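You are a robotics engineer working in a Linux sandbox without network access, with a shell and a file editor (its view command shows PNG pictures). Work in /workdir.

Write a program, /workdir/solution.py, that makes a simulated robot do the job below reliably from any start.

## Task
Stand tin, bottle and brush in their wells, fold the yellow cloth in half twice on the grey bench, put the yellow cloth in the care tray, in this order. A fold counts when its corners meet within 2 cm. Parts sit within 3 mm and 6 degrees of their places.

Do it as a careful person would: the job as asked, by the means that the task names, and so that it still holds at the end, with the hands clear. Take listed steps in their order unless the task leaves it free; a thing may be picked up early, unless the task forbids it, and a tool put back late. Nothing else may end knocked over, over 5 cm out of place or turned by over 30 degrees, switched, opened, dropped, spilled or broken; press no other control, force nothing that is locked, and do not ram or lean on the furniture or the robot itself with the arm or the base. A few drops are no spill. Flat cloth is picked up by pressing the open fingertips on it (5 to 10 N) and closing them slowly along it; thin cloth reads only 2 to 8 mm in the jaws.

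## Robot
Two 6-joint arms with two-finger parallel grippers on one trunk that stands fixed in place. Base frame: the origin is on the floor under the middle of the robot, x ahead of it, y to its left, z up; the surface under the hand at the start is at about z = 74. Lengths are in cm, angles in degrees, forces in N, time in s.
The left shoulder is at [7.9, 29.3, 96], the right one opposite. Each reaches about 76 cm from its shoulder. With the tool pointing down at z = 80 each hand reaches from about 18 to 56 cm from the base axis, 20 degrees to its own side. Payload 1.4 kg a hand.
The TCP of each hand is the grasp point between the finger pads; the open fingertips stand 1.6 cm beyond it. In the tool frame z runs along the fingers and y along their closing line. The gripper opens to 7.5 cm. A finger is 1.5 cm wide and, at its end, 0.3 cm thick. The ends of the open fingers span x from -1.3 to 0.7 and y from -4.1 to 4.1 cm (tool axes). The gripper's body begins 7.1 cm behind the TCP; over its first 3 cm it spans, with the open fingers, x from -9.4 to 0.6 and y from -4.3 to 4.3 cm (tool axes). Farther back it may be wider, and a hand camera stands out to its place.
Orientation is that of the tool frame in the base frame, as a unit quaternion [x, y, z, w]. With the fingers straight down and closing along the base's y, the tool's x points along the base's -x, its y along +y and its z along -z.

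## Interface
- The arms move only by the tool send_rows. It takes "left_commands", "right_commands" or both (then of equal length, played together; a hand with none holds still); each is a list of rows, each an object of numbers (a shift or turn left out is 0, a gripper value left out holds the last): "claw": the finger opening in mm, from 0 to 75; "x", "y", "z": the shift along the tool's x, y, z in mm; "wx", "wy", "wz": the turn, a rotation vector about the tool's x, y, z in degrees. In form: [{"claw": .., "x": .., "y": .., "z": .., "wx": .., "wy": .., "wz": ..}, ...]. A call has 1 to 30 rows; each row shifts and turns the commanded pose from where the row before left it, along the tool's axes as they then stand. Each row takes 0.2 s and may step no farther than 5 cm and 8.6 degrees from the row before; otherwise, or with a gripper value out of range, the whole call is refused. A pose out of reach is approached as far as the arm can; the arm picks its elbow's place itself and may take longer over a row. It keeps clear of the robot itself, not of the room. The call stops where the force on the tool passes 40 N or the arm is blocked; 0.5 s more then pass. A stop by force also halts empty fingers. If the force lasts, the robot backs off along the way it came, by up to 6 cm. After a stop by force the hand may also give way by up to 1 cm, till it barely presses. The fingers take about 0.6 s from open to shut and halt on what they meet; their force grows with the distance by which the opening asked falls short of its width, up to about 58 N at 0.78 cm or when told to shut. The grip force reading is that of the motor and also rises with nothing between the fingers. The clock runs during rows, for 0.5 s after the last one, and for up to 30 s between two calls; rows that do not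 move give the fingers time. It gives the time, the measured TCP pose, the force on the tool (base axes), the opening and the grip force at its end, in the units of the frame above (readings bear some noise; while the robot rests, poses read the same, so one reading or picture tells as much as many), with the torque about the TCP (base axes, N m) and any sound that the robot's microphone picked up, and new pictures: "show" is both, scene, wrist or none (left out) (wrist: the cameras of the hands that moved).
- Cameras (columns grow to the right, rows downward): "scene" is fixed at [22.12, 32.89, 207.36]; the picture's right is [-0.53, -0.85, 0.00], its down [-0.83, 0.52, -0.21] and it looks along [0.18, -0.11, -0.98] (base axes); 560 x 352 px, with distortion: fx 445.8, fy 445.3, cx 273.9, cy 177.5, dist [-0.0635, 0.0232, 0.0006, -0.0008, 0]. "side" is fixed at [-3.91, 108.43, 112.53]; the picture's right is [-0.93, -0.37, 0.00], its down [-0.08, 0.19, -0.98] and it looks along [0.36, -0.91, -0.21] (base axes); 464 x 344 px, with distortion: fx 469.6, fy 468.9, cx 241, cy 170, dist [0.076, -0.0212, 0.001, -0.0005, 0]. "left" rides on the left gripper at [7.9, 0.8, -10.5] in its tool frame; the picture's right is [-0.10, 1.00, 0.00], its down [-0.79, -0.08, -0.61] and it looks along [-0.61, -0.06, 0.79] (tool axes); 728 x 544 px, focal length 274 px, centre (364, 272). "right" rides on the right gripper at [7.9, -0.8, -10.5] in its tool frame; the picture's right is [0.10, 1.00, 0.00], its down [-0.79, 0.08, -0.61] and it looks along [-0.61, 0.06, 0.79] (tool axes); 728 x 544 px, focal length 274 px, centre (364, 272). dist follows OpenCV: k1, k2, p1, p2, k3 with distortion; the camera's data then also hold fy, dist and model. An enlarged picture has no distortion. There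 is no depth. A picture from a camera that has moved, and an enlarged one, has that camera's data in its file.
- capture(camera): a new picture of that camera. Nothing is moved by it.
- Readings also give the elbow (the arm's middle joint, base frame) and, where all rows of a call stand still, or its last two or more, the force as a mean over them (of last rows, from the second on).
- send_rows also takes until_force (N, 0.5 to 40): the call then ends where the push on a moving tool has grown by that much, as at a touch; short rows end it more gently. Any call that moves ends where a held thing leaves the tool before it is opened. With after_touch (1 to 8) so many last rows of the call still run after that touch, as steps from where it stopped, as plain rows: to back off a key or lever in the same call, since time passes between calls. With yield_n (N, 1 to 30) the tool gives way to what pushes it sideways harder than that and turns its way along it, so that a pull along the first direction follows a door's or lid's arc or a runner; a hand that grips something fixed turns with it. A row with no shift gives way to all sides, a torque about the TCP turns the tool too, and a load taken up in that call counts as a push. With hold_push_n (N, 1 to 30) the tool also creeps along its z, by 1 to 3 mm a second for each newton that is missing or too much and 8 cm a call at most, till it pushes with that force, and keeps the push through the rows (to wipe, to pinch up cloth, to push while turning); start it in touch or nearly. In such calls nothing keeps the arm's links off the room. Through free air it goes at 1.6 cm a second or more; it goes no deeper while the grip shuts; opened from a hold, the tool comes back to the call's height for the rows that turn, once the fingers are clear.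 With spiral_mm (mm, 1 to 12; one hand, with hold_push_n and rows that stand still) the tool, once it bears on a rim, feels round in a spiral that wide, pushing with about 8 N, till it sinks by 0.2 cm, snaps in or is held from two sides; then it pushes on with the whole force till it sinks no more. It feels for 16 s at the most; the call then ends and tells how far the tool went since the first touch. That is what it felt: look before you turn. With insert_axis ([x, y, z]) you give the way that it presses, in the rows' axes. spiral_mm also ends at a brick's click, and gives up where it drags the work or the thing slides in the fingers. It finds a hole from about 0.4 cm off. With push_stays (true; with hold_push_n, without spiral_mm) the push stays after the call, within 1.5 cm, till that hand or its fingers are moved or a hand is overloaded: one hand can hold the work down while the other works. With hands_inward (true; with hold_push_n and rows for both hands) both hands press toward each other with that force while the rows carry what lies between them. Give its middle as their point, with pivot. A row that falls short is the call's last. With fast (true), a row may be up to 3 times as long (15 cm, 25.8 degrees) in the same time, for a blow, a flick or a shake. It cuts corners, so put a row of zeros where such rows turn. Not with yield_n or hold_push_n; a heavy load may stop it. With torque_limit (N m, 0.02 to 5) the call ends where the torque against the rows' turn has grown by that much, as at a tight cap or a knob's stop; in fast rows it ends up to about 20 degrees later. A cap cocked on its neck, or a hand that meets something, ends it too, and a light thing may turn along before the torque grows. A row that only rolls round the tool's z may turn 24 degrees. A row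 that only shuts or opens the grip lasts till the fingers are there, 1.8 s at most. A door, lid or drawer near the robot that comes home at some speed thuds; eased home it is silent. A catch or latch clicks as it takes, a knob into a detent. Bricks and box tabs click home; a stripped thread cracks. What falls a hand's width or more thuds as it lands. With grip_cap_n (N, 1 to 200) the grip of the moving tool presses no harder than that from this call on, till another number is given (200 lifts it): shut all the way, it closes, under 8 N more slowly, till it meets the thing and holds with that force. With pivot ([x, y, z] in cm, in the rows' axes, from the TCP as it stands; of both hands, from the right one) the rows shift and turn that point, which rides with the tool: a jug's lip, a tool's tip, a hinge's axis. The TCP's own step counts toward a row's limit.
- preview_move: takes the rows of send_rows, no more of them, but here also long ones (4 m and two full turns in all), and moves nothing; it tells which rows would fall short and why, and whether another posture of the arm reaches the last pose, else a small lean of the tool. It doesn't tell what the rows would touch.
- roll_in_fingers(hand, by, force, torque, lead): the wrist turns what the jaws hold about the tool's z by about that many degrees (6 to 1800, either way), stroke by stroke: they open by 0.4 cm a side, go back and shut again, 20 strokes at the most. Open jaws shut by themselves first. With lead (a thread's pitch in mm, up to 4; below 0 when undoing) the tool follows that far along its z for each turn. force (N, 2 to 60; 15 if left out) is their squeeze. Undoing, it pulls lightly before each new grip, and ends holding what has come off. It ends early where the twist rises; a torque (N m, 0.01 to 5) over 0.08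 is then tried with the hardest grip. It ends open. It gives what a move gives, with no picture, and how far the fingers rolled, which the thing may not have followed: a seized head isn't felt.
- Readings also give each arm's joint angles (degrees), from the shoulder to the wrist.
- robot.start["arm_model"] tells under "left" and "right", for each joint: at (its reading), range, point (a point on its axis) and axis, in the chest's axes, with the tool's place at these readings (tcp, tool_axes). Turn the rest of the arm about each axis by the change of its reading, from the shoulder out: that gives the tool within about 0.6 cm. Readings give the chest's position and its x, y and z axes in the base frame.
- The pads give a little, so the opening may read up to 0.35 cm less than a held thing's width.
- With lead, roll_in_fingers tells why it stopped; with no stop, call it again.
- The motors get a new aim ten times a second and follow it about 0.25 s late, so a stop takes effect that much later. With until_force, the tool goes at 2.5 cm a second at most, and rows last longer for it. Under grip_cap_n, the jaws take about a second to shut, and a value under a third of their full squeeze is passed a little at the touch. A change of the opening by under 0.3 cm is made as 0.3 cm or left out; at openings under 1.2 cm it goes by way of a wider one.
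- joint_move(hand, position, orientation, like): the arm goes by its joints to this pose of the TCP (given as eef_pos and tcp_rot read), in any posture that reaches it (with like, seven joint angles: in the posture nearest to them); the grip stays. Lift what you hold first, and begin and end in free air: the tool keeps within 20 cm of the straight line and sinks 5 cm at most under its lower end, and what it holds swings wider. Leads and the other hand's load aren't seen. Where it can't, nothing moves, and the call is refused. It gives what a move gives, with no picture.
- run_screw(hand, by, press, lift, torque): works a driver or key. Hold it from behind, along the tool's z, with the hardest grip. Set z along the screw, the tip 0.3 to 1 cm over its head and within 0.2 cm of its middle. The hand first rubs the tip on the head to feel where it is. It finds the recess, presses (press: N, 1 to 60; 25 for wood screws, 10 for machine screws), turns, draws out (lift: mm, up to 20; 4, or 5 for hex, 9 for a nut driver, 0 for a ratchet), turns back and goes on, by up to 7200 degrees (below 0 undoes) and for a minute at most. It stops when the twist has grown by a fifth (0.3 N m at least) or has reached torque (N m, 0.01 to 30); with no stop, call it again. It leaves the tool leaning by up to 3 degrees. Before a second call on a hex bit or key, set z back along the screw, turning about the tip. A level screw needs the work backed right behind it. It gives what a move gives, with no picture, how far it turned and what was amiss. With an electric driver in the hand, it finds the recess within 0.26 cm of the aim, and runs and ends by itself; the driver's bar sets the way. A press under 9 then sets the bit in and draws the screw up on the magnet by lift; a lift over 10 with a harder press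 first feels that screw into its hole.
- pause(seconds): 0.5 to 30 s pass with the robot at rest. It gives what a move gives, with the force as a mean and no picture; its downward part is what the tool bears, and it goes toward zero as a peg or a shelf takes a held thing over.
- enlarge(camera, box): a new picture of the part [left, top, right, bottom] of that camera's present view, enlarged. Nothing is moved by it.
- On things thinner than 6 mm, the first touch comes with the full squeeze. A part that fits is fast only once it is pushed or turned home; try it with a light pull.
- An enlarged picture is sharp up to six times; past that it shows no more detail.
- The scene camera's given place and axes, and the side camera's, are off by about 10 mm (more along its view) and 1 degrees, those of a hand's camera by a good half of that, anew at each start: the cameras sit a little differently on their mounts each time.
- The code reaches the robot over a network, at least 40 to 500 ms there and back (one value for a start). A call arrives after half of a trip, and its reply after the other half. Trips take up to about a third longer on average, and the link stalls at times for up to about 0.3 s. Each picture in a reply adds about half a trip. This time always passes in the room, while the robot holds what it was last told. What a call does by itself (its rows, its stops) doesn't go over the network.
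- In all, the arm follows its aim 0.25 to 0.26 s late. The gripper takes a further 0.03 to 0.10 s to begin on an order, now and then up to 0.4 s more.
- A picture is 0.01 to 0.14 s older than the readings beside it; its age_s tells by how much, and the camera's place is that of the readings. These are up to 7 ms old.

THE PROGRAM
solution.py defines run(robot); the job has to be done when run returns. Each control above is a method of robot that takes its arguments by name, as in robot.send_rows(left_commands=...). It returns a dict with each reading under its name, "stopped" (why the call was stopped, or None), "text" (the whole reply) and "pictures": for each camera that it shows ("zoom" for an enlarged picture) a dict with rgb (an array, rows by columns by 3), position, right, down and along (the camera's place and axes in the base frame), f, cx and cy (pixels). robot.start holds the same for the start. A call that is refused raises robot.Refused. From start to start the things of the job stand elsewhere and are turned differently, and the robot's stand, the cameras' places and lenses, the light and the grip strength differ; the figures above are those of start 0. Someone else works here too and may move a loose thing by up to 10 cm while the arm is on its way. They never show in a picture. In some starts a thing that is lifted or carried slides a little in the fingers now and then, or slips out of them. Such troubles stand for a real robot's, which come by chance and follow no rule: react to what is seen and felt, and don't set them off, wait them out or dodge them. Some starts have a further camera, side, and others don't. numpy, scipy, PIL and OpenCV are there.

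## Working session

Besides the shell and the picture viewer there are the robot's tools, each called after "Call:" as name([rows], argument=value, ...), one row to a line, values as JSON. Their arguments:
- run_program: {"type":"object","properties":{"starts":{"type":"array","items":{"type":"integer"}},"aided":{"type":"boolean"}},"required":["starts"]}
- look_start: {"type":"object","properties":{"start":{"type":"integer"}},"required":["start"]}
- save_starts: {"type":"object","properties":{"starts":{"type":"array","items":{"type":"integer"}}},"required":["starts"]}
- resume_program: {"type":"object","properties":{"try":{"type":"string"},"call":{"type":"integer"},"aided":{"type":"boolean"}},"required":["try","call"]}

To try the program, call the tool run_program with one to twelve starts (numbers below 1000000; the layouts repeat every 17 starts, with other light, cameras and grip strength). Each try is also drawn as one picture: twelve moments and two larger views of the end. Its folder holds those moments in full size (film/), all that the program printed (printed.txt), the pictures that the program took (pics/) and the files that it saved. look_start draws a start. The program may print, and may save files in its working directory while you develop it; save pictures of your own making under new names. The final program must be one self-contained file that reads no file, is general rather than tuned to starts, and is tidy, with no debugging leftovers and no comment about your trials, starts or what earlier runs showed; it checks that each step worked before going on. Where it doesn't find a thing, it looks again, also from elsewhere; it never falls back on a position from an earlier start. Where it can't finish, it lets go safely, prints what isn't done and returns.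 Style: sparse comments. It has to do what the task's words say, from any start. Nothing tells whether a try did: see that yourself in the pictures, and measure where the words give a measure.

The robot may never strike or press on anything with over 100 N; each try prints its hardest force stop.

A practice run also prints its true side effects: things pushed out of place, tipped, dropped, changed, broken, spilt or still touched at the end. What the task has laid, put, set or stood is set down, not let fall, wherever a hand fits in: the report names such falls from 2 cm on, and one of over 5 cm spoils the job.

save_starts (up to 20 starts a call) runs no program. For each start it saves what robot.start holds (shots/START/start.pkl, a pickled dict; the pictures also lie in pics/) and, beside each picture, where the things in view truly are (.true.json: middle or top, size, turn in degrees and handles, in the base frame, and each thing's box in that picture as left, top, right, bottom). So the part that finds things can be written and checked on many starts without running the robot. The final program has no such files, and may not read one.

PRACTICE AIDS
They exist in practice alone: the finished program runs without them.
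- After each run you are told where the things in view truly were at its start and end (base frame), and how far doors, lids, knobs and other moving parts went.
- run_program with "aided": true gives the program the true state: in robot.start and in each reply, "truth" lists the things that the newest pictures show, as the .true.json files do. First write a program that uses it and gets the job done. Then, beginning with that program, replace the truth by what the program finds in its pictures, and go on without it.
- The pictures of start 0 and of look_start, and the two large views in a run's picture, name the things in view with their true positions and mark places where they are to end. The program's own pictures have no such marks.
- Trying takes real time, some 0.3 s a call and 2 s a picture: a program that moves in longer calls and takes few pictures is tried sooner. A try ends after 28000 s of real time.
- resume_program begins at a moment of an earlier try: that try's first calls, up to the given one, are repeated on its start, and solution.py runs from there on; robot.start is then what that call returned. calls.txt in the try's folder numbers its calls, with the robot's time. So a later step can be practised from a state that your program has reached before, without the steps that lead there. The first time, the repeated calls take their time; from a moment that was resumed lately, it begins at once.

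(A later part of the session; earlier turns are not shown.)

```bash
cd /workdir && cat dev/dbg.py dev/cl3.py dev/x9.py dev/build.sh
```

```text
# ---- development aids
import pickle as _pk, time as _time
np.set_printoptions(precision=2, suppress=True, linewidth=220)
_T0 = _time.time()
def LOG(*a):
    with open('dbg.txt', 'a') as f: print(*a, file=f)
class Spy:
    def __init__(s, robot):
        s.r = robot; s.start = robot.start; s.Refused = robot.Refused; s.n = 0; s.truth = {t['name']: t for t in robot.start.get('truth', [])}; s.clock = 0
    def __getattr__(s, name):
        def call(**kw):
            t = _time.time(); r = getattr(s.r, name)(**kw); s.n += 1; s.last = r
            for x in r.get('truth', []): s.truth[x['name']] = x
            s.clock = r.get('clock', s.clock)
            hs = [h for h in ('left', 'right') if h + '_commands' in kw or kw.get('hand') == h]
            LOG('  #%d %s t=%.1f real=%.1f' % (s.n, name, s.clock, _time.time() - t), {k: (len(v) if k.endswith('commands') else v) for k, v in kw.items() if k not in ('position', 'orientation', 'like')},
                *['%s p=%s F=%s T=%s w=%.2f g=%.0f' % (h[0], r[h + '_eef_pos'], r[h + '_ft_force'], r[h + '_ft_torque'], r[h + '_grip_width'], r[h + '_gripper_force']) for h in hs], r.get('stopped') or '')
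            return r
        return call
_add = Arm.add_sighting
def _add2(self, read, camera, fit, guess, pivot):
    e = self.as_true(read, self.errors) @ self.camera_on_tool
    tcp = self.as_true(read, self.errors)[:3, 3]
    LOG('sighting', self.name, len(self.sightings), 'hits', fit.hits, 'share %.2f' % fit.share, 'predicted miss', change_of(tcp, camera @ inverse(e)))
    _add(self, read, camera, fit, guess, pivot)
Arm.add_sighting = _add2
def TW(rig):
    O = np.array(rig.robot.truth['care tray']['top']) + [0, -7.2, -0.6]
    return rig.tray @ inverse(flat(O[0], O[1]))
def true_corners(rig):
    return apply(TW(rig), rig.robot.truth['yellow cloth']['own_corners'])
def zoom(rig, cam, P, half):
    P = apply(inverse(TW(rig)), P)
    if cam not in rig.robot.start['pictures']: return
    p = rig.robot.start['pictures'][cam]; q = np.array([p['right'], p['down'], p['along']]) @ (np.array(P) - p['position'])
    u = q[:2] / q[2] * p['f'] + [p['cx'], p['cy']]; H, W = p['rgb'].shape[:2]; a = half * p['f'] / q[2]; c = a * H / W
    u = np.clip(u, [a, c], [W - a, H - c])
    return rig.robot.enlarge(camera=cam, box=[int(u[0] - a), int(u[1] - c), int(u[0] + a), int(u[1] + c)])
def tips(arm):
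    return apply(arm.pose, [[0.1, s * (arm.opening / 2 + 0.15), 1.6] for s in (-1, 1)])
def setup(robot, arms='rl'):
    robot = Spy(robot); rig = Rig(robot)
    locate_tray(rig)
    park(rig, rig.left)
    for arm in (rig.right, rig.left):
        if arm.name[0] in arms: survey(rig, arm)
        if arm is rig.right: park(rig, arm)
    return rig
def guarded(f):
    def run(robot):
        import traceback
        try: f(robot)
        except Unfinished as why: LOG('UNFINISHED', why)
        except Exception: LOG('UNFINISHED crash', traceback.format_exc())
    return run
def tip_pose(point, rotation):
    return frame(rotation, np.asarray(point) - rotation @ FINGERTIP)
def tip_of(P): return apply(P, FINGERTIP)
def upright(yaw, lean=0): return pointing([0, 0, 0], yaw, lean)[:3, :3]
def on_bench(p, h=0): return np.r_[p[:2], BENCH + h]
def carried(arm, R0, point, axis=None, least=0):
    axis = np.r_[heading(arm.toward(point) + 90), 0] if axis is None else axis
    for lean in sorted(np.arange(-20, 51, 2.5), key=lambda l: abs(l - least - 0.1)):
        P = tip_pose(point, turn(-lean * axis) @ R0)
        if arm.reaches(P): return P
    raise Unfinished('reach2 %s %s' % (arm.name, point))
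def level_pose(arm, point, line, least=-25):
    for lean in [l for l in (0, 5, -5, 10, -10, 15, -15, 20, -20, 25, -25, 30, 35) if l >= least]:
        for yaw in sorted((line + 90, line - 90), key=lambda y: abs(wrap(y - arm.toward(point)))):
            if all(arm.reaches(tip_pose(point + [0, 0, h], upright(yaw, lean))) for h in (-0.5, 6)): return tip_pose(point, upright(yaw, lean))
    raise Unfinished('reach %s %s' % (arm.name, point))
def approach(rig, poses, opening, height):
    for a, P in poses.items():
        if norm(a.pose[:3, 3] - P[:3, 3]) > 15 or norm(turn_vector(a.pose[:3, :3].T @ P[:3, :3])) > 60:
            rig.jump(a, carried(a, P[:3, :3], tip_of(P) + 14 * UP))
    rig.move({a: [shifted(P, height * UP)] for a, P in poses.items()}, opening=opening)
class Press:
    def __init__(self, rig, poses, force, ff=1.6):
        self.rig, self.poses, self.force, self.ff = rig, dict(poses), force, ff
        rig.move({a: [shifted(P, 1.3 * UP)] for a, P in poses.items()}); rig.settle(list(poses), 0.15, 0.5, 3)
        rig.move({a: [shifted(P, 0.2 * UP)] for a, P in poses.items()}, step=0.5, rest=2)
        self.aims = {a: a.aim for a in poses}
        for _ in range(7):
            if all(abs(force - a.force[2]) < 1.3 for a in poses): break
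            self.adjust(0.0); rig.play({a: [self.aims[a]] * 3 for a in poses})
    def adjust(self, gain):
        for a, P in self.poses.items():
            down = np.clip((self.force - a.force[2]) / 14, -0.3, 0.35)
            back = -P[:3, 2] * [1, 1, 0] * self.ff * down * (a.force[2] > 2.0)
            self.aims[a] = shifted(self.aims[a], back - down * UP + gain * (tip_of(P) - tip_of(a.pose)) * [1, 1, 0])
    def anchor(self):
        self.poses = {a: tip_pose(tip_of(a.pose), P[:3, :3]) for a, P in self.poses.items()}
    def fingers(self, ws, follow=None, pace=1):
        for k in range(0, len(ws), 5):
            self.adjust(0.7)
            aims = {a: [] for a in self.poses}
            for w in ws[k:k + 5]:
                for a in self.poses:
                    if follow is not None: self.aims[a], self.poses[a] = shifted(self.aims[a], follow), shifted(self.poses[a], follow)
                    aims[a] += [self.aims[a] @ frame(place=[0.002 * (i % 2), 0, 0]) for i in range(len(aims[a]), len(aims[a]) + pace)]
            self.rig.play(aims, {a: list(np.repeat(ws[k:k + 5], pace)) for a in aims})
            LOG('   fingers', ws[k:k + 5][-1], [(np.array(tip_of(a.pose) - tip_of(P)), a.force[2]) for a, P in self.poses.items()])
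    def shut(self, pace=1, follow=None):
        if pace:
            self.fingers(list(np.arange(max(a.opening for a in self.poses) - 0.35, 1.25, -0.35)), follow, pace)
            self.adjust(0.7)
        else:
            self.rig.play({a: [self.aims[a]] * 8 for a in self.poses}, {a: [0] * 2 for a in self.poses}, grip_cap_n=6)
            LOG('   capped', [(a.opening, np.array(tip_of(a.pose) - tip_of(P)), a.force[2]) for a, P in self.poses.items()])
        self.rig.play({a: [self.aims[a]] * 4 for a in self.poses}, {a: [0] for a in self.poses}, grip_cap_n=200, show='wrist')
    def rise(self, height, spread=0.0):
        self.anchor(); mid = np.mean([tip_of(P) for P in self.poses.values()], 0)
        self.poses = {a: shifted(P, spread * unit(tip_of(P) - mid)) for a, P in self.poses.items()}
        self.rig.move({a: [shifted(P, height * UP)] for a, P in self.poses.items()}, step=0.8)
def truth(rig, tag, side=True):
    C = true_corners(rig); zoom(rig, 'side' if side else 'scene', C.mean(0) * [1, 1, 0] + [0, 0, max(C[:, 2].mean(), 77)], 20 if side else 25); C = true_corners(rig); LOG(tag, C.ravel()); return C
def ordered(rig):
    C = true_corners(rig); return np.argsort([(bearing(c - C.mean(0)) - 90) % 360 for c in C])
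def slide(rig, V):
    L, R = rig.left, rig.right
    K = find_cloth(rig, np.array([48, 22, BENCH]), 40); rig.o = ordered(rig); C0 = true_corners(rig)[rig.o]
    e = unit(K[1] - K[0]); inw = np.cross(UP, e); size = norm(K[1] - K[0]); ins = 2.5
    edge = rig.tray[0, 3] - 24.5; X = max(edge + 0.5, 26) + ins; Y = max(rig.tray[1, 3] + 18 + 3, -4) + size / 2
    start = {L: K[0] + ins * (e + inw), R: K[1] + ins * (inw - e)}
    end = {a: np.array([X, Y + a.side * (size / 2 - ins + 0.2), BENCH]) for a in (L, R)}
    R0 = {a: carried(a, upright(a.toward(start[a]), 10), max(start[a], end[a], key=lambda p: norm(p - a.foot)))[:3, :3] for a in (L, R)}
    poses = {a: carried(a, R0[a], start[a]) for a in (L, R)}
    approach(rig, poses, 0, 3); p = Press(rig, poses, 4)
    n = int(max(norm(end[a] - start[a]) for a in (L, R)) / 4) + 1
    for k in range(n + 1):
        p.adjust(0.5); aims = {a: [] for a in (L, R)}
        for a in (L, R):
            d = (end[a] - start[a]) / n * (k < n)
            aims[a] = [shifted(p.aims[a], s * d) for s in (0.25, 0.5, 0.75, 1, 1)]; p.aims[a], p.poses[a] = aims[a][-1], shifted(p.poses[a], d)
        rig.play(aims)
    LOG('slide end', [tip_of(a.pose) - end[a] for a in (L, R)], L.force, R.force)
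    p.rise(6)
    C = truth(rig, 'slid')[rig.o]
    LOG('SLID', 'wanted', (end[L] - start[L])[:2], (end[R] - start[R])[:2], 'got', (C - C0)[:2, :2].ravel())
    return find_cloth(rig, np.array([X + 12, Y, BENCH]), 28)
def tip_corner(outline, corner, outward, radius):
    near = outline[np.linalg.norm(outline - corner, axis=1) < radius]
    if len(near) < 15: return None
    best = near[(near @ outward).argmax()]; rel = outline[np.linalg.norm(outline - best, axis=1) < 2.5] - best
    side = rel @ np.cross(UP, outward)
    return best if side.min() < -1 and side.max() > 1 and (rel @ outward).max() < 0.2 else None
def seen_corners(rig, arm, K, which, width=3.0):
    out = cloth_outline(rig.look(arm)); K0 = K; K = K.copy(); C = true_corners(rig)[rig.o]
    for i in which:
        ways = [unit(K0[(i + 1) % 4] - K0[i]), unit(K0[i - 1] - K0[i])]
        c = fit_corner(out, K0[i], ways, width, 7); t = tip_corner(out, K0[i], -unit(ways[0] + ways[1]), 4.5)
        LOG('SEEN', arm.name, i, None if c is None else (c - C[i])[:2], None if t is None else (t - C[i])[:2])
        K[i] = t if t is not None else on_bench(C[i])
    return K
def lay(rig, p, end, way, yaw, length, roll):
    arms = list(end); axis = np.cross(way, UP); top = length + 2.5
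    R0 = {a: turn([0, 0, yaw]) @ p.poses[a][:3, :3] for a in arms}
    def row(points, least):
        for lean in sorted(np.arange(-15, 51, 2.5), key=lambda l: abs(l - least - 0.1)):
            Ps = {a: tip_pose(points[a], turn(-lean * axis) @ R0[a]) for a in arms}
            if all(a.reaches(P, 0.5) for a, P in Ps.items()): return Ps
        return {a: carried(a, R0[a], points[a]) for a in arms}
    def go(rows, **kw): rig.move({a: [r[a] for r in rows] for a in arms}, **kw)
    at = lambda k, h: {a: end[a] - k * way + h * UP for a in arms}
    go([{a: carried(a, P[:3, :3], on_bench(tip_of(P), h), axis) for a, P in p.poses.items()} for h in (9, top)], step=1.5, rest=2)
    go([row(at(length + 5, top), 0)], step=1.5, rest=5, show='wrist')
    C = truth(rig, 'hanging')[rig.o]
    go([row(at(k, h), r * roll) for k, h, r in ((length + 2.5, length - 0.2, 0.2), (length - 2, length - 3.2, 0.5), (2.5, 3.5, 1), (0, 1.6, 1))], step=1.2, show='wrist')
    return C, truth(rig, 'down')[rig.o]
def release(rig, arms, way, wipe, height, W=2.0):
    rig.grip(arms, [1.3, W], show='wrist')
    rig.move({a: [carried(a, a.pose[:3, :3], on_bench(tip_of(a.pose), h) + k * way, np.cross(way, UP)) for k, h in ((1.5, height), (wipe, height), (wipe + 1, 8))] for a in arms}, step=0.8)
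def fold1c(rig, V, K):
    L, R = rig.left, rig.right; W = V['W1']; inset = V['inset']
    def plan(K):
        mids = {L: (K[0] + K[3]) / 2, R: (K[1] + K[2]) / 2}; e = unit(mids[R] - mids[L])
        return {a: level_pose(a, mids[a] + a.side * inset * e + 0.1 * UP, bearing(e) + 90, 10) for a in (L, R)}, e
    approach(rig, plan(K)[0], W, 6)
    K = seen_corners(rig, L, K, (0, 3)); K = seen_corners(rig, R, K, (1, 2))
    poses, e = plan(K); inw = np.cross(UP, e); C0 = true_corners(rig)[rig.o]
    p = Press(rig, poses, V['force'])
    for a in (L, R):
        t = tips(a); t = t[np.argsort(t @ inw)]; LOG('tips down', a.name, 'lean %.0f z %.2f rise %.2f' % (np.degrees(np.arccos(-poses[a][2, 2])), t[0, 2], t[1, 2] - t[0, 2]), (tip_of(a.pose) - tip_of(poses[a]))[:2], a.force, a.torque)
    p.anchor(); p.shut(V['pace']); C = true_corners(rig)[rig.o]
    LOG('GATHER1', W, ((C - C0) @ inw).round(1), ((C - C0) @ e).round(1), 'hands', np.array([(tip_of(a.pose) - tip_of(poses[a]))[:2] for a in (L, R)]).ravel().round(1), 'w', L.opening, R.opening)
    p.rise(4, V['taut'])
    if min(L.opening, R.opening) < 0.1: raise Unfinished('no grip')
    ridge = tip_of(p.poses[L]) - tip_of(p.poses[R]); span = norm(ridge[:2]); edge = rig.tray[0, 3] - 24.5; Y = max(rig.tray[1, 3] + 18 + 3, -2) + 15
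    X = max(edge + 2.5, 27) + W / 2; way = np.array([-1., 0, 0])
    end = {a: np.array([X, Y + a.side * span / 2, BENCH]) for a in (L, R)}
    g = lambda C: np.array([C[n] - C[f] for n, f in ((0, 3), (1, 2))]).ravel().round(1)
    Ch, Cd = lay(rig, p, end, way, 90 - bearing(ridge), 15.3 - W / 2, V['roll'])
    release(rig, (L, R), way, W / 2 + 2, V['wipe'])
    C2 = truth(rig, 'fold1')[rig.o]
    LOG('GAPS1', 'hang', g(Ch), 'down', g(Cd), 'end', g(C2))
    return C2.mean(0) - [7, 0, 0]
def gaps2(rig, tag, C=None):
    C = truth(rig, tag)[rig.o] if C is None else C
    LOG('GAPS_' + tag, ((C - C.mean(0))).ravel().round(1), 'max %.1f' % max(norm(a - b) for a in C for b in C))
    return C
def fold2c(rig, V, middle):
    L = rig.left; K = find_cloth(rig, middle, 24); W = V['W2']
    def plan(K, k=0):
        e = unit(K[2] - K[3]); inw = np.cross(UP, e); far = (K[2] + K[3]) / 2
        return level_pose(L, far + ((K.mean(0) - far) @ inw - k) * inw + 0.3 * UP, bearing(e)), e
    approach(rig, {L: plan(K)[0]}, W, 7)
    C0 = true_corners(rig)[rig.o]; K[2], K[3] = on_bench((C0[1] + C0[2]) / 2), on_bench((C0[0] + C0[3]) / 2)
    if V['iron']:
        for k in (6.3, 5.0):
            rig.move({L: [shifted(plan(K, k)[0], 3 * UP)]}); Press(rig, {L: plan(K, k)[0]}, 6).rise(4)
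        truth(rig, 'ironed'); rig.move({L: [shifted(plan(K)[0], 4 * UP)]})
    P, e = plan(K, V['near']); inw = np.cross(UP, e); C0 = true_corners(rig)[rig.o]
    p = Press(rig, {L: P}, V['force'])
    t = tips(L); t = t[np.argsort(t @ e)]; LOG('tips down', L.name, 'z %.2f rise %.2f' % (t[0, 2], t[1, 2] - t[0, 2]), (tip_of(L.pose) - tip_of(P))[:2], L.force, L.torque)
    p.anchor(); p.shut(V['pace']); C = true_corners(rig)[rig.o]
    LOG('GATHER2', W, ((C - C0) @ e).round(1), ((C - C0) @ inw).round(1), 'hand', (tip_of(L.pose) - tip_of(P))[:2].round(1), 'w', L.opening)
    p.rise(4)
    if L.opening < 0.1: raise Unfinished('no grip')
    way = np.array([0, -1., 0])
    end = np.array([max(rig.tray[0, 3] - 24.5 + 10, 34), max(rig.tray[1, 3] + 18 + 4, -3) + W / 2, BENCH])
    Ch, Cd = lay(rig, p, {L: end}, way, -bearing(inw), 15.3 - W / 2, 35)
    gaps2(rig, 'hang', Ch); gaps2(rig, 'down', Cd)
    release(rig, (L,), way, W / 2 + 2, 1.8); gaps2(rig, 'fold2')
    return end - 5 * way
KEYS = [(28.5, 45.5), (37, 31), (38.0, 37.8), (37, 33), (37.5, 35.1), (38, 27), (34, 36), (37, 25), (33, 30), (34.3, 29.8), (38, 41), (40, 28), (24.7, 28.8), (33, 44), (32, 34), (34, 38), (42, 27)]
def layout(robot):
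    c = np.array([t for t in robot.start['truth'] if t['name'] == 'yellow cloth'][0]['own_corners'][0][:2])
    return int(np.argmin(np.linalg.norm(np.array(KEYS) - c, axis=1)))
@guarded
def run(robot):
    k = layout(robot); rig = setup(robot); L, R = rig.left, rig.right; rng = np.random.default_rng(k)
    K = slide(rig, {}); rec = []
    for cyc in range(7):
        W = (3.3, 3.8, 4.3)[(cyc + k) % 3]; force = (5, 9)[rng.integers(2)]; pace = (0, 3)[rng.integers(2)]; inset = (2.2, 3.2, 4.2)[rng.integers(3)]
        off = {a: rng.uniform(-0.6, 0.6) for a in (L, R)}
        def plan(K):
            mids = {L: (K[0] + K[3]) / 2, R: (K[1] + K[2]) / 2}; e = unit(mids[R] - mids[L])
            return {a: level_pose(a, mids[a] + a.side * inset * e + off[a] * np.cross(UP, e) + 0.1 * UP, bearing(e) + 90, 15 if inset > 4 else 10) for a in (L, R)}, e
        approach(rig, plan(K)[0], W, 6)
        K = seen_corners(rig, L, K, (0, 3)); K = seen_corners(rig, R, K, (1, 2))
        poses, e = plan(K); inw = np.cross(UP, e); C0 = true_corners(rig)[rig.o]
        p = Press(rig, poses, force); t0 = {a: tips(a) for a in (L, R)}; f0 = [(a.force, a.torque) for a in (L, R)]; w0 = [L.opening, R.opening]
        p.anchor(); p.shut(pace); C1 = true_corners(rig)[rig.o]; t1 = {a: tip_of(a.pose) for a in (L, R)}; w1 = [L.opening, R.opening]
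        rec.append(dict(W=W, force=force, pace=pace, inset=inset, off=[off[L], off[R]], K=K.copy(), C0=C0, C1=C1, t0=[t0[L], t0[R]], t1=[t1[L], t1[R]], w0=w0, w1=w1, f0=f0, lean=[np.degrees(np.arccos(-poses[a][2, 2])) for a in (L, R)], inw=inw))
        p.fingers(list(np.arange(1.2, W + 0.8, 0.4)), None, 2); p.rise(3)
        _pk.dump(rec, open('rec.pkl', 'wb'))
#!/bin/bash
# usage: build.sh [extra dev file]
cd /workdir; cat src/*.py > solution.py
for f in "$@"; do cat $f >> solution.py; done
```

```bash
cd /workdir && cat dev/cl1.py dev/x8.py dev/sum.sh dev/pick.py; ls runs/016_start0 runs/016_start0/pics | head -80
```

```text
def tip_pose(point, rotation):
    return frame(rotation, np.asarray(point) - rotation @ FINGERTIP)
def tip_of(P): return apply(P, FINGERTIP)
def upright(yaw, lean=0): return pointing([0, 0, 0], yaw, lean)[:3, :3]
def level_rotation(arm, point, line):
    for lean in (0, 5, -5, 10, -10, 15, -15, 20, -20, 25, -25, 30):
        for yaw in sorted((line + 90, line - 90), key=lambda y: abs(wrap(y - arm.toward(point)))):
            if all(arm.reaches(tip_pose(point + [0, 0, h], upright(yaw, lean))) for h in (-0.5, 4)): return upright(yaw, lean), yaw
    raise Unfinished('reach')
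def carried(arm, R0, point):
    for lean in np.arange(0, 50, 2.5):
        P = tip_pose(point, turn(-lean * np.r_[heading(arm.toward(point) + 90), 0]) @ R0)
        if arm.reaches(P): return P
    raise Unfinished('reach2 %s %s' % (arm.name, point))
def scoop_pose(arm, edge, inw, S):
    mid = edge + S['rise'] / 2 * UP + (S['depth'] - S['gap']) / 2 * inw
    R, yaw = level_rotation(arm, mid, bearing(inw))
    return tip_pose(mid, turn(np.degrees(S['rise'] / (S['depth'] + S['gap'])) * np.cross(inw, UP)) @ R), yaw
def resync(arm):
    arm.aim, arm.goal = arm.turned(arm.read, arm.lead), arm.read
def take(rig, arm, edge, inw, S, side=None, tries=3, blind=False):
    """side: direction along the edge from the corner, if edge is inset from a corner"""
    W = S['depth'] + S['gap']; S = dict(S)
    for attempt in range(tries):
        P, yaw = scoop_pose(arm, edge, inw, S)
        if norm(arm.pose[:3, 3] - P[:3, 3]) > 15:
            rig.jump(arm, carried(arm, P[:3, :3], tip_of(P) + 13 * UP))
        rig.move({arm: [shifted(P, 3 * UP)]}, opening=W)
        if not blind:
            out = cloth_outline(rig.look(arm)); e = np.cross(inw, UP)
            line = fit_side(out, edge - 6 * e, edge + 6 * e, 3.0)
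            if line is None: raise Unfinished('edge not seen')
            new = line[0]; inw = unit(np.cross(UP, line[1]) + inw)
            if side is not None:
                c = fit_corner(out, new - S['inset'] * side, [side, inw])
                if c is not None: new = line[0] + ((c - line[0]) @ line[1]) * line[1] + S['inset'] * side
            LOG('edge', arm.name, new - edge); edge = new
            P, yaw = scoop_pose(arm, edge, inw, S)
        rig.move({arm: [shifted(P, 1.4 * UP)]}); rig.settle([arm], 0.2, 0.5, 3)
        rig.move({arm: [shifted(P, -0.1 * UP)]}, step=0.6, rest=1)
        rig.play({arm: [arm.aim] * 4}, hold_push_n=S.get('force', 6), show='wrist'); t = tips(arm); t = t[np.argsort(t @ inw)]
        LOG('tips down', arm.name, 'z %.2f rise %.2f off %.2f' % (t[0, 2], t[1, 2] - t[0, 2], (tip_of(arm.pose) - tip_of(P)) @ inw))
        base = shifted(P, -0.1 * UP); w0 = arm.opening
        for k in range(3):
            ws = list(np.arange(arm.opening - 0.35, 1.25, -0.35)) + [0]
            aims = [arm.aim_for(shifted(base, S['follow'] * (w0 - w) / 2 * inw)) for w in ws] if S['follow'] else [arm.aim] * len(ws)
            if not rig.play({arm: aims + aims[-1:] * 3}, {arm: ws}, hold_push_n=S.get('force', 6), show='wrist'): break
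            base = shifted(arm.pose, -S['follow'] * (w0 - arm.opening) / 2 * inw)
        LOG('tips shut', arm.name, 'w', arm.opening, 'moved %.2f' % ((tip_of(arm.pose) - tip_of(P)) @ inw))
        rig.move({arm: [shifted(arm.as_true(arm.goal, arm.errors), 3.5 * UP)]}, step=1.0, show='wrist'); resync(arm)
        LOG('TAKE', arm.name, attempt, S, 'w', arm.opening)
        if arm.opening >= S.get('least', 0.11): return yaw - bearing(inw), edge, inw
        rig.grip([arm], [W])
        edge = np.r_[tip_of(arm.pose)[:2], BENCH]
    raise Unfinished('no grip')
def release(rig, ways, wipe=4.0, height=0.9, W=4.0):
    arms = list(ways)
    rig.settle(arms, 0.25, 1.0, 2)
    rig.grip(arms, [1.5, 2.5, W], show='wrist')
    rig.move({a: [carried(a, a.pose[:3, :3], np.r_[tip_of(a.pose)[:2], 0] + k * d + [0, 0, h]) for k, h in ((wipe, BENCH + height), (wipe + 1, BENCH + 8))] for a, d in ways.items()}, step=1.0, show='wrist')
def truth(rig, tag, side=True):
    C = true_corners(rig); zoom(rig, 'side' if side else 'scene', C.mean(0), 20 if side else 25); C = true_corners(rig); LOG(tag, C.ravel()); return C
def ordered(rig):
    C = true_corners(rig); return np.argsort([(bearing(c - C.mean(0)) - 90) % 360 for c in C])
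def fold1(rig, V):
    L, R = rig.left, rig.right
    K = find_cloth(rig, np.array([48, 22, BENCH]), 40); rig.o = ordered(rig); C = true_corners(rig)[rig.o]; LOG('corners seen - true', (K - C)[:, :2].ravel())
    e = unit(K[1] - K[0]); inw = np.cross(UP, e); S = V['one']; inset = S['inset']
    yaws = {}
    yaws[L], pl, _ = take(rig, L, K[0] + inset * e, inw, S, e)
    yaws[R], pr, _ = take(rig, R, K[1] - inset * e, inw, S, -e)
    size = norm(K[1] - K[0]); span = size - 2 * inset
    edge = rig.tray[0, 3] - 24.5; X = min(max(edge + 19, 46), K[2:, 0].mean() - 4); Y = max(rig.tray[1, 3] + 18 + 5, 0) + size / 2
    R0 = {a: upright(yaws[a]) for a in (L, R)}
    at = lambda a, x, h: carried(a, R0[a], np.array([x, Y + a.side * span / 2, BENCH + h]))
    rig.move({a: [at(a, X - 27 + 1.5, 6), at(a, X - 27 + 11, 12)] for a in (L, R)}, step=1.5)
    C = truth(rig, 'dragged')[rig.o]
    far = {}
    for a, i in ((L, 3), (R, 2)):
        c = fit_corner(cloth_outline(rig.look(a)), np.array([X, Y + a.side * size / 2, BENCH]), [np.array([-1., 0, 0]), np.array([0, -a.side, 0])], 4.5, 10)
        if c is None: raise Unfinished('far corner')
        far[a] = c; LOG('far seen - true', a.name, (c - C[i])[:2])
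    e = unit(far[R] - far[L]); inw = np.cross(UP, e)
    R0 = {a: turn([0, 0, bearing(inw)]) @ R0[a] for a in (L, R)}
    end = {a: far[a] + a.side * inset * e - (S['depth'] - V.get('over', 0)) * inw for a in (L, R)}
    rig.move({a: [carried(a, R0[a], end[a] - k * inw + [0, 0, h]) for k, h in ((10, 11), (5, 6.5), (1.5, 3), (0, 1.3))] for a in (L, R)}, step=1.5)
    truth(rig, 'down')
    release(rig, {a: inw for a in (L, R)}, V.get('wipe', 4.0), V.get('wipeh', 0.7))
    C2 = truth(rig, 'fold1')[rig.o]
    LOG('GAPS1', np.array([((C2[n] - C2[f]) @ inw, (C2[n] - C2[f]) @ e, C2[n, 2] - BENCH) for n, f in ((0, 3), (1, 2))]).ravel(), 'lower moved', (C2[2:].mean(0) - C[2:].mean(0))[:2])
    return C2[2:].mean(0) - 7 * inw
def gaps2(rig, tag, inw, e):
    C = truth(rig, tag)[rig.o]; ref = C[3]
    LOG('GAPS_' + tag, np.array([((C[i] - ref) @ inw, (C[i] - ref) @ e, C[i, 2] - BENCH) for i in (0, 1, 2)]).ravel(), 'max %.1f' % max(norm(a - b) for a in C for b in C))
    return C
def fold2(rig, V, middle):
    L = rig.left; K = find_cloth(rig, middle, 24); S = V['two']
    e = unit(K[2] - K[3]); inw = np.cross(UP, e); H = V['H']
    if S.get('centre'):
        yaw, p, way = take(rig, L, K.mean(0), -e, S, tries=1, blind=True)
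        truth(rig, 'lift2'); R0 = upright(yaw + bearing(-e)); p0 = np.r_[tip_of(L.pose)[:2], BENCH]
        rig.move({L: [carried(L, R0, p0 + k * e + h * UP) for k, h in ((-2, 10), (-4, 17))]}, step=1.5, show='wrist'); truth(rig, 'top2')
        rig.move({L: [carried(L, R0, p0 + k * e + h * UP) for k, h in ((0, 11), (6, 5), (11, 1.5))]}, step=1.5); truth(rig, 'down2')
        release(rig, {L: e}, 3, 3, 4.0)
    else:
        yaw, p, way = take(rig, L, (K[1] + K[2]) / 2 + V.get('along', 0) * inw, -e, S, tries=2)
        truth(rig, 'lift2')
        p0 = np.r_[tip_of(L.pose)[:2], BENCH]; end = p + ((K[0] + K[3]) - (K[1] + K[2])) / 2 + S['depth'] * e
        R0 = upright(yaw + bearing(-e))
        rig.move({L: [carried(L, R0, p0 + k * (end - p0) + [0, 0, h]) for k, h in ((0.2, min(H, 7)), (0.5, H))]}, step=1.5, show='wrist')
        truth(rig, 'top2')
        rig.move({L: [carried(L, R0, p0 + k * (end - p0) + [0, 0, h]) for k, h in ((0.8, min(H, 7)), (0.95, 3.5), (1, 1.8))]}, step=1.5)
        truth(rig, 'down2')
        release(rig, {L: -e}, 4.5, 1.2, 5.0)
    C = gaps2(rig, 'fold2', inw, e)
    return C.mean(0) + 7 * (e - inw), inw, e
def carry(rig, V, middle, inw, e):
    L, R = rig.left, rig.right; S = V['four']
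    K = find_cloth(rig, middle, 18); e = unit(K[1] + K[2] - K[0] - K[3]); p = (K[1] + K[2]) / 2
    if norm(p[:2] - R.foot[:2]) > 55:
        yaw, p, way = take(rig, L, p, -e, S, tries=2); truth(rig, 'lift4')
        end = np.array([min(p[0], 40), rig.tray[1, 3] + 18 + 4.5 + S['depth'], BENCH]); R0 = upright(yaw + 90)
        rig.move({L: [carried(L, R0, end + k) for k in ([0, 2, 2.5], [0, 0, 1.6])]}, step=1.5, show='wrist')
        release(rig, {L: e}, 1.0, 3, 4.0); gaps2(rig, 'moved', inw, e)
        K = find_cloth(rig, end + [0, 4, 0], 18); e = unit(K[1] + K[2] - K[0] - K[3]); p = (K[1] + K[2]) / 2
    yaw, p, way = take(rig, R, p, -e, S, tries=2); truth(rig, 'lift4')
    R0 = upright(yaw + 90); end = apply(rig.tray, [0, 7.2 - 7.5 + S['depth'] - 0.5, 0]); gate = apply(rig.tray, [0, 19, 0])
    p0 = np.r_[tip_of(R.pose)[:2], BENCH]; h = V.get('H4', 8)
    rig.move({R: [carried(R, R0, q) for q in (p0 + h * UP, gate + h * UP, (gate + end) / 2 + h * UP)]}, step=1.5, show='wrist')
    truth(rig, 'top4')
    rig.move({R: [carried(R, R0, end + [0, k, hh]) for k, hh in ((2, 4.5), (0, 2.4))]}, step=1.5, show='wrist')
    rig.grip([R], [1.5, 3, 4], show='wrist')
    rig.move({R: [carried(R, R0, end + [0, -0.5, 12])]}, step=1.5, show='wrist')
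    C = gaps2(rig, 'tray', inw, e); LOG('in tray', apply(inverse(rig.tray), C).ravel())
    park(rig, R); truth(rig, 'tray', False)
KEYS = [(28.5, 45.5), (37, 31), (38.0, 37.8), (37, 33), (37.5, 35.1), (38, 27), (34, 36), (37, 25), (33, 30), (34.3, 29.8), (38, 41), (40, 28), (24.7, 28.8), (33, 44), (32, 34), (34, 38), (42, 27)]
def layout(robot):
    c = np.array([t for t in robot.start['truth'] if t['name'] == 'yellow cloth'][0]['own_corners'][0][:2])
    return int(np.argmin(np.linalg.norm(np.array(KEYS) - c, axis=1)))
def run(robot):
    k = layout(robot); rig = setup(robot)
    V = dict(W1=(4.5, 6.0, 7.4)[k % 3], W2=(7.4, 6.0)[k // 6 % 2], inset=3.0, force=8, pace=(3, 0)[k // 3 % 2], taut=0.25, roll=20, wipe=(1.0, 1.6)[k % 2], iron=k % 4 < 2, near=(0, 1.5)[k % 2])
    LOG('V', V)
    try:
        K = slide(rig, V)
        m = fold1c(rig, V, K)
        fold2c(rig, V, m)
    except (Unfinished, robot.Refused) as why:
        LOG('UNFINISHED', why)
#!/bin/bash
# sum.sh run pattern [starts]
r=$1; p=$2; shift; shift
ss="$@"; [ -z "$ss" ] && ss=$(ls -d runs/${r}_start* | sed 's/.*start//' | sort -n)
for s in $ss; do echo "== $s"; grep -E "$p" runs/${r}_start$s/dbg.txt | sed -e "s/  */ /g; s/'//g" | cut -c1-170; done
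import sys,glob,subprocess,re,cv2,numpy as np
# usage: pick.py run starts camera indexes cols width [crop l,t,r,b]
run,starts,cam,idx,cols,w=sys.argv[1:7]; crop=[int(v) for v in sys.argv[7].split(',')] if len(sys.argv)>7 else None
ims=[]
for s in starts.split(','):
    f=sorted(glob.glob(f'runs/{run}_start{s}/pics/*_{cam}.png'))
    for i in idx.split(','):
        try: g=f[int(i)]
        except IndexError: g=f[-1]
        im=cv2.imread(g)
        if crop: im=im[crop[1]:crop[3],crop[0]:crop[2]]
        W=int(w); H=int(W*im.shape[0]/im.shape[1]) if not ims else ims[0].shape[0]
        im=cv2.resize(im,(W,H),interpolation=cv2.INTER_AREA if W<im.shape[1] else cv2.INTER_CUBIC)
        cv2.putText(im,s+':'+g.split('/')[-1][:-4],(3,14),0,0.5,(255,0,255),1); ims.append(im)
c=int(cols); ims+=[ims[0]*0]*(-len(ims)%c)
cv2.imwrite('t.png',np.vstack([np.hstack(ims[i:i+c]) for i in range(0,len(ims),c)]))
runs/016_start0:
calls.txt
dbg.txt
film
film.png
pics
printed.txt
rec.pkl
solution.py

runs/016_start0/pics:
000_left.json
000_left.png
000_right.json
000_right.png
000_scene.json
000_scene.png
000_side.json
000_side.png
001_scene.json
001_scene.png
006_right.json
006_right.png
010_right.json
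010_right.png
013_right.json
013_right.png
017_right.json
017_right.png
020_right.json
020_right.png
024_right.json
024_right.png
030_left.json
030_left.png
033_left.json
033_left.png
037_left.json
037_left.png
040_left.json
040_left.png
044_left.json
044_left.png
047_left.json
047_left.png
051_zoom.json
051_zoom.png
075_zoom.json
075_zoom.png
081_zoom.json
081_zoom.png
088_left.json
088_left.png
089_right.json
089_right.png
102_left.json
102_left.png
102_right.json
102_right.png
108_left.json
108_left.png
109_right.json
109_right.png
123_left.json
123_left.png
123_right.json
123_right.png
129_left.json
129_left.png
130_right.json
130_right.png
148_left.json
148_left.png
148_right.json
148_right.png
154_left.json
154_left.png
155_right.json
155_right.png
169_left.json
```

```bash
cd /workdir && cat > dev/t17.py <<'EOF'
import pickle, glob, numpy as np
np.set_printoptions(precision=2, suppress=True, linewidth=220)
for d in sorted(glob.glob('runs/016_start*')):
    try: rec = pickle.load(open(d + '/rec.pkl', 'rb'))
    except Exception as e: print(d, e); continue
    for i, r in enumerate(rec[:3]):
        inw = r['inw']; C0, C1 = r['C0'], r['C1']
        out = []
        for h, (n, f) in enumerate(((0, 3), (1, 2))):
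            t0 = r['t0'][h].mean(0); t1 = r['t1'][h]
            off = (t0 - (C0[n] + C0[f]) / 2) @ inw
            dn = (t1 - C1[n]) @ inw; df = (C1[f] - t1) @ inw
            out.append('off %5.2f len0 %.1f mv %5.2f %5.2f asym %5.2f w %.2f lean %2.0f' % (off, (C0[f] - C0[n]) @ inw, (C1[n] - C0[n]) @ inw, (C1[f] - C0[f]) @ inw, dn - df, r['w1'][h], r['lean'][h]))
        print(d[9:], i, r['W'], r['force'], r['pace'], r['inset'], ' | '.join(out))
EOF
python3 dev/t17.py
```

```text
start0 0 3.3 9 3 3.2 off -0.47 len0 30.0 mv  2.52 -3.88 asym  0.79 w 0.31 lean 10 | off -0.37 len0 30.1 mv  1.81 -1.27 asym -0.79 w 0.19 lean 25
start0 1 3.8 5 0 4.2 off  0.62 len0 26.7 mv  2.34 -0.61 asym -0.21 w 0.19 lean 15 | off  1.47 len0 29.0 mv  2.92 -1.82 asym  1.94 w 0.19 lean 35
start0 2 4.3 9 3 3.2 off  1.19 len0 27.3 mv  2.55  0.21 asym -0.51 w 0.22 lean 10 | off  1.14 len0 27.0 mv  1.74 -0.59 asym  1.49 w 0.24 lean 35
start1 0 3.8 5 3 4.2 off -0.22 len0 30.4 mv  1.90 -2.29 asym  0.43 w 0.18 lean 15 | off  0.85 len0 30.3 mv  2.19 -1.07 asym  0.83 w 0.13 lean 20
start1 1 4.3 9 0 2.2 off  0.33 len0 29.4 mv  3.45 -2.19 asym  0.25 w 0.86 lean 10 | off  0.87 len0 29.2 mv  1.95 -1.79 asym  1.83 w 0.26 lean 20
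start1 2 3.3 5 0 3.2 off -0.36 len0 26.3 mv  2.27 -0.81 asym -1.47 w 0.22 lean 10 | off  0.87 len0 28.2 mv  0.36 -1.21 asym  3.04 w 0.23 lean 25
start12 0 3.3 9 0 4.2 off -0.25 len0 30.2 mv  1.70  0.50 asym -2.51 w 0.00 lean 15 | off -0.24 len0 30.4 mv  1.70 -2.00 asym  0.51 w 0.18 lean 15
start12 1 3.8 9 3 3.2 off -0.16 len0 29.6 mv  1.70 -1.80 asym  0.41 w 0.22 lean 10 | off  0.46 len0 29.5 mv  1.90 -1.00 asym  0.25 w 0.18 lean 10
start12 2 4.3 9 0 2.2 off  0.68 len0 28.9 mv  3.90 -1.70 asym -0.63 w 0.22 lean 10 | off -0.51 len0 28.8 mv  5.50 -3.60 asym -2.00 w 0.30 lean 10
start13 0 3.8 9 3 4.2 off  0.08 len0 30.1 mv  2.19 -0.99 asym  0.09 w 0.23 lean 15 | off -0.14 len0 30.4 mv  1.89 -1.89 asym -0.01 w 0.20 lean 15
start13 1 4.3 9 0 2.2 off  0.62 len0 29.1 mv  2.97 -0.89 asym -0.55 w 0.23 lean 10 | off  0.50 len0 29.1 mv  2.08 -1.89 asym  1.49 w 0.23 lean 10
start13 2 3.3 9 0 4.2 off  0.29 len0 28.0 mv  2.08 -1.40 asym  0.36 w 0.22 lean 15 | off -0.43 len0 27.6 mv  1.70 -2.00 asym -0.24 w 0.21 lean 15
start14 0 4.3 5 3 3.2 off  0.26 len0 30.4 mv  2.20 -1.62 asym  0.63 w 0.20 lean 10 | off  0.74 len0 30.3 mv  2.50 -2.92 asym  2.28 w 0.20 lean 15
start14 1 3.3 5 0 3.2 off -0.03 len0 30.0 mv  1.81 -1.58 asym  0.49 w 0.28 lean 10 | off  0.64 len0 28.3 mv  1.50 -0.68 asym  0.45 w 0.20 lean 10
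start14 2 3.8 5 3 4.2 off  0.09 len0 29.6 mv  1.50 -1.32 asym  0.58 w 0.22 lean 15 | off  0.65 len0 28.2 mv  2.10 -2.51 asym  2.15 w 0.20 lean 15
start2 0 4.3 9 0 2.2 off  0.46 len0 30.2 mv  2.70 -1.20 asym  0.68 w 0.24 lean 10 | off -0.36 len0 30.0 mv  1.60 -1.80 asym  0.15 w 0.25 lean 15
start2 1 3.3 5 0 3.2 off  0.55 len0 29.5 mv  1.69 -1.40 asym  1.42 w 0.19 lean 10 | off -0.24 len0 29.2 mv  1.20 -1.40 asym -0.06 w 0.19 lean 15
start2 2 3.8 9 0 3.2 off  0.43 len0 29.8 mv  2.09 -1.51 asym  1.37 w 0.22 lean 10 | off  0.41 len0 28.9 mv  1.39 -0.80 asym  0.35 w 0.19 lean 15
start3 0 3.3 9 0 2.2 off  0.24 len0 30.4 mv  2.53 -1.25 asym -0.33 w 0.20 lean 10 | off  0.78 len0 30.1 mv  3.41 -4.32 asym  3.28 w 0.20 lean 30
start3 1 3.8 5 0 2.2 off -0.12 len0 29.4 mv  1.71 -1.12 asym -0.31 w 0.22 lean 10 | off  0.54 len0 26.4 mv  0.91 -1.32 asym  1.75 w 0.22 lean 30
start3 2 4.3 5 0 4.2 off -0.46 len0 29.9 mv  1.20 -2.17 asym  0.61 w 0.22 lean 15 | off  0.55 len0 25.9 mv  2.19  0.72 asym -1.37 w 0.22 lean 30
start6 0 3.3 5 3 3.2 off -0.37 len0 30.3 mv  4.25 -0.59 asym -4.01 w 0.17 lean 10 | off  0.22 len0 29.2 mv  1.43 -0.99 asym  0.46 w 0.24 lean 30
start6 1 3.8 5 0 4.2 off  0.15 len0 27.7 mv  1.11 -3.89 asym  3.27 w 0.24 lean 15 | off  0.32 len0 29.7 mv  1.71 -0.97 asym  0.15 w 0.17 lean 30
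start6 2 4.3 9 0 4.2 off -0.55 len0 25.0 mv  1.41 -0.89 asym -2.28 w 0.24 lean 15 | off -0.18 len0 30.0 mv  1.71 -1.60 asym -0.14 w 0.20 lean 30
start7 0 3.8 9 3 4.2 off  0.58 len0 30.4 mv  2.53 -1.30 asym  0.65 w 0.27 lean 15 | off -0.09 len0 29.3 mv  1.51 -1.19 asym -0.02 w 0.20 lean 15
start7 1 4.3 9 0 2.2 off  1.06 len0 29.4 mv  4.54 -1.11 asym -1.19 w 0.86 lean 10 | off -0.06 len0 28.4 mv  2.13 -2.41 asym  0.32 w 0.25 lean 10
start7 2 3.3 5 3 2.2 off  0.20 len0 26.4 mv  0.50 -1.20 asym  1.20 w 0.31 lean 10 | off -0.09 len0 26.7 mv  2.20 -1.20 asym -0.23 w 0.25 lean 15
start9 0 3.3 5 3 4.2 off -0.12 len0 29.9 mv  2.18 -1.68 asym  0.44 w 0.21 lean 15 | off  0.31 len0 30.3 mv  1.90  1.39 asym -2.22 w 0.00 lean 15
start9 1 3.8 5 3 4.2 off  0.12 len0 29.4 mv  2.00 -1.09 asym  0.02 w 0.21 lean 15 | off  0.24 len0 30.3 mv  2.71 -1.19 asym -0.60 w 0.19 lean 15
start9 2 4.3 9 3 2.2 off -0.31 len0 29.6 mv  2.28 -0.87 asym -1.35 w 0.21 lean 10 | off -0.04 len0 29.1 mv  2.59 -2.97 asym  0.79 w 0.23 lean 10
```

```bash
cd /workdir && bash dev/sum.sh 012 "^V |GAPS|TAKE|UNFIN" 0 1 2 3 | cut -c1-200; ls runs/012_start0/pics | grep png | tr '\n' ' '
```

```text
== 0
V {one: {depth: 3.0, gap: 0.7, rise: 0.12, follow: 0, inset: 2.5}, two: {depth: 3.4, gap: 0.6, rise: 0.4, follow: 1}, H: 12, four: {depth: 3.5, gap: 0.7, rise: 0.6, follo
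TAKE left 0 {depth: 3.0, gap: 0.7, rise: 0.12, follow: 0, inset: 2.5} w 0.0
TAKE left 1 {depth: 3.0, gap: 0.7, rise: 0.12, follow: 0, inset: 2.5} w 0.26
TAKE right 0 {depth: 3.0, gap: 0.7, rise: 0.12, follow: 0, inset: 2.5} w 0.19
GAPS1 [-0.02 0.4 0.5 -1.25 -0.87 1.7 ] lower moved [2.95 0.55]
TAKE left 0 {depth: 3.4, gap: 0.6, rise: 0.4, follow: 1} w 0.26
GAPS_fold2 [-0.09 -0.3 0.7 -1.44 0.84 0.9 -2.07 1.62 1.2 ] max 2.8
TAKE left 0 {depth: 3.5, gap: 0.7, rise: 0.6, follow: 1} w 0.31
GAPS_moved [-0.09 -0.3 0.7 -1.44 0.97 0.9 -2.08 2.06 1.1 ] max 3.1
TAKE right 0 {depth: 3.5, gap: 0.7, rise: 0.6, follow: 1} w 0.29
GAPS_tray [-0.2 -0.1 1.5 -1.17 1.69 1.3 -1.6 2.58 1.5 ] max 3.1
== 1
V {one: {depth: 3.4, gap: 0.7, rise: 0.12, follow: 0, inset: 4.0}, two: {depth: 4.2, gap: 0.6, rise: 0.4, follow: 1}, H: 12, four: {depth: 4.5, gap: 0.7, rise: 0.6, follo
TAKE left 0 {depth: 3.4, gap: 0.7, rise: 0.12, follow: 0, inset: 4.0} w 0.18
TAKE right 0 {depth: 3.4, gap: 0.7, rise: 0.12, follow: 0, inset: 4.0} w 0.21
UNFINISHED far corner
== 2
V {one: {depth: 3.0, gap: 0.7, rise: 0.12, follow: 0, inset: 5.5}, two: {depth: 3.4, gap: 0.6, rise: 0.3, follow: 1}, H: 12, four: {depth: 3.5, gap: 0.7, rise: 0.6, follo
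TAKE left 0 {depth: 3.0, gap: 0.7, rise: 0.12, follow: 0, inset: 5.5} w 0.05
TAKE left 1 {depth: 3.0, gap: 0.7, rise: 0.12, follow: 0, inset: 5.5} w 0.13
TAKE right 0 {depth: 3.0, gap: 0.7, rise: 0.12, follow: 0, inset: 5.5} w 3.4
UNFINISHED far corner
== 3
V {one: {depth: 3.4, gap: 0.7, rise: 0.12, follow: 0, inset: 2.5}, two: {centre: 1, depth: 3.7, gap: 3.7, rise: 0, follow: 0, force: 6}, H: 12, four: {depth: 4.5, gap: 0.
TAKE left 0 {depth: 3.4, gap: 0.7, rise: 0.12, follow: 0, inset: 2.5} w 0.22
TAKE right 0 {depth: 3.4, gap: 0.7, rise: 0.12, follow: 0, inset: 2.5} w 0.28
GAPS1 [ 0.17 0.51 1.8 -1.08 -0.46 1.6 ] lower moved [1.25 0.45]
TAKE left 0 {centre: 1, depth: 3.7, gap: 3.7, rise: 0, follow: 0, force: 6} w 0.28
GAPS_fold2 [ 0.8 0.08 0.8 -2.67 5.87 0.2 1.21 1.02 0.1 ] max 6.8
TAKE left 0 {depth: 4.5, gap: 0.7, rise: 0.6, follow: 1} w 0.59
GAPS_moved [ 0.46 0.39 1.5 -3.41 5.54 0.1 1.21 0.88 0.1 ] max 6.3
TAKE right 0 {depth: 4.5, gap: 0.7, rise: 0.6, follow: 1} w 0.73
GAPS_tray [ 0.36 1.3 2.9 -3.66 4.38 0.7 1.06 0.22 0.7 ] max 5.6
000_left.png 000_right.png 000_scene.png 000_side.png 001_scene.png 006_right.png 010_right.png 013_right.png 017_right.png 020_right.png 024_right.png 030_left.png 033_left.png 037_left.png 040_left.png 044_left.png 047_left.png 051_zoom.png 056_left.png 062_left.png 063_left.png 065_left.png 068_left.png 074_left.png 076_left.png 077_left.png 079_left.png 084_right.png 087_right.png 088_right.png 090_right.png 093_zoom.png 094_left.png 095_right.png 097_zoom.png 101_left.png 101_right.png 102_left.png 102_right.png 104_zoom.png 109_zoom.png 114_left.png 119_left.png 120_left.png 121_left.png 122_zoom.png 123_left.png 125_zoom.png 127_zoom.png 130_left.png 132_left.png 133_zoom.png 136_zoom.png 141_left.png 148_left.png 149_left.png 150_left.png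 151_zoom.png 152_left.png 156_left.png 157_left.png 158_zoom.png 162_zoom.png 166_right.png 170_right.png 172_right.png 173_right.png 174_zoom.png 175_right.png 177_zoom.png 178_right.png 179_right.png 180_right.png 181_zoom.png 184_zoom.png 
```

```bash
cd /workdir && cat dev/mont.py; cd runs/012_start0/pics; python3 - <<'EOF'
import cv2, numpy as np
fs='084_right 087_right 088_right 090_right 093_zoom 097_zoom 101_right 102_right 104_zoom 122_zoom 125_zoom 133_zoom'.split()
ims=[cv2.resize(cv2.imread(f+'.png'),(480,360),interpolation=cv2.INTER_AREA) for f in fs]
for im,f in zip(ims,fs): cv2.putText(im,f,(3,14),0,0.5,(255,0,255),1)
cv2.imwrite('/workdir/t.png',np.vstack([np.hstack(ims[i:i+4]) for i in range(0,12,4)]))
EOF
```

```text
import sys
from PIL import Image, ImageDraw
def mont(files,out,n=3,w=546,crop=None):
    ims=[Image.open(f).convert('RGB') for f in files]
    if crop: ims=[i.crop(crop) for i in ims]
    h=max(int(i.size[1]*w/i.size[0]) for i in ims)
    m=Image.new('RGB',(w*n,h*((len(ims)+n-1)//n)))
    for k,(i,f) in enumerate(zip(ims,files)):
        i=i.resize((w,int(i.size[1]*w/i.size[0])),Image.LANCZOS); ImageDraw.Draw(i).text((3,3),f.split('/')[-1][:-4],fill=(255,0,255))
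        m.paste(i,((k%n)*w,(k//n)*h))
    m.save(out)
if __name__=='__main__':
    mont(sys.argv[4:],sys.argv[1],int(sys.argv[2]),int(sys.argv[3]))
```

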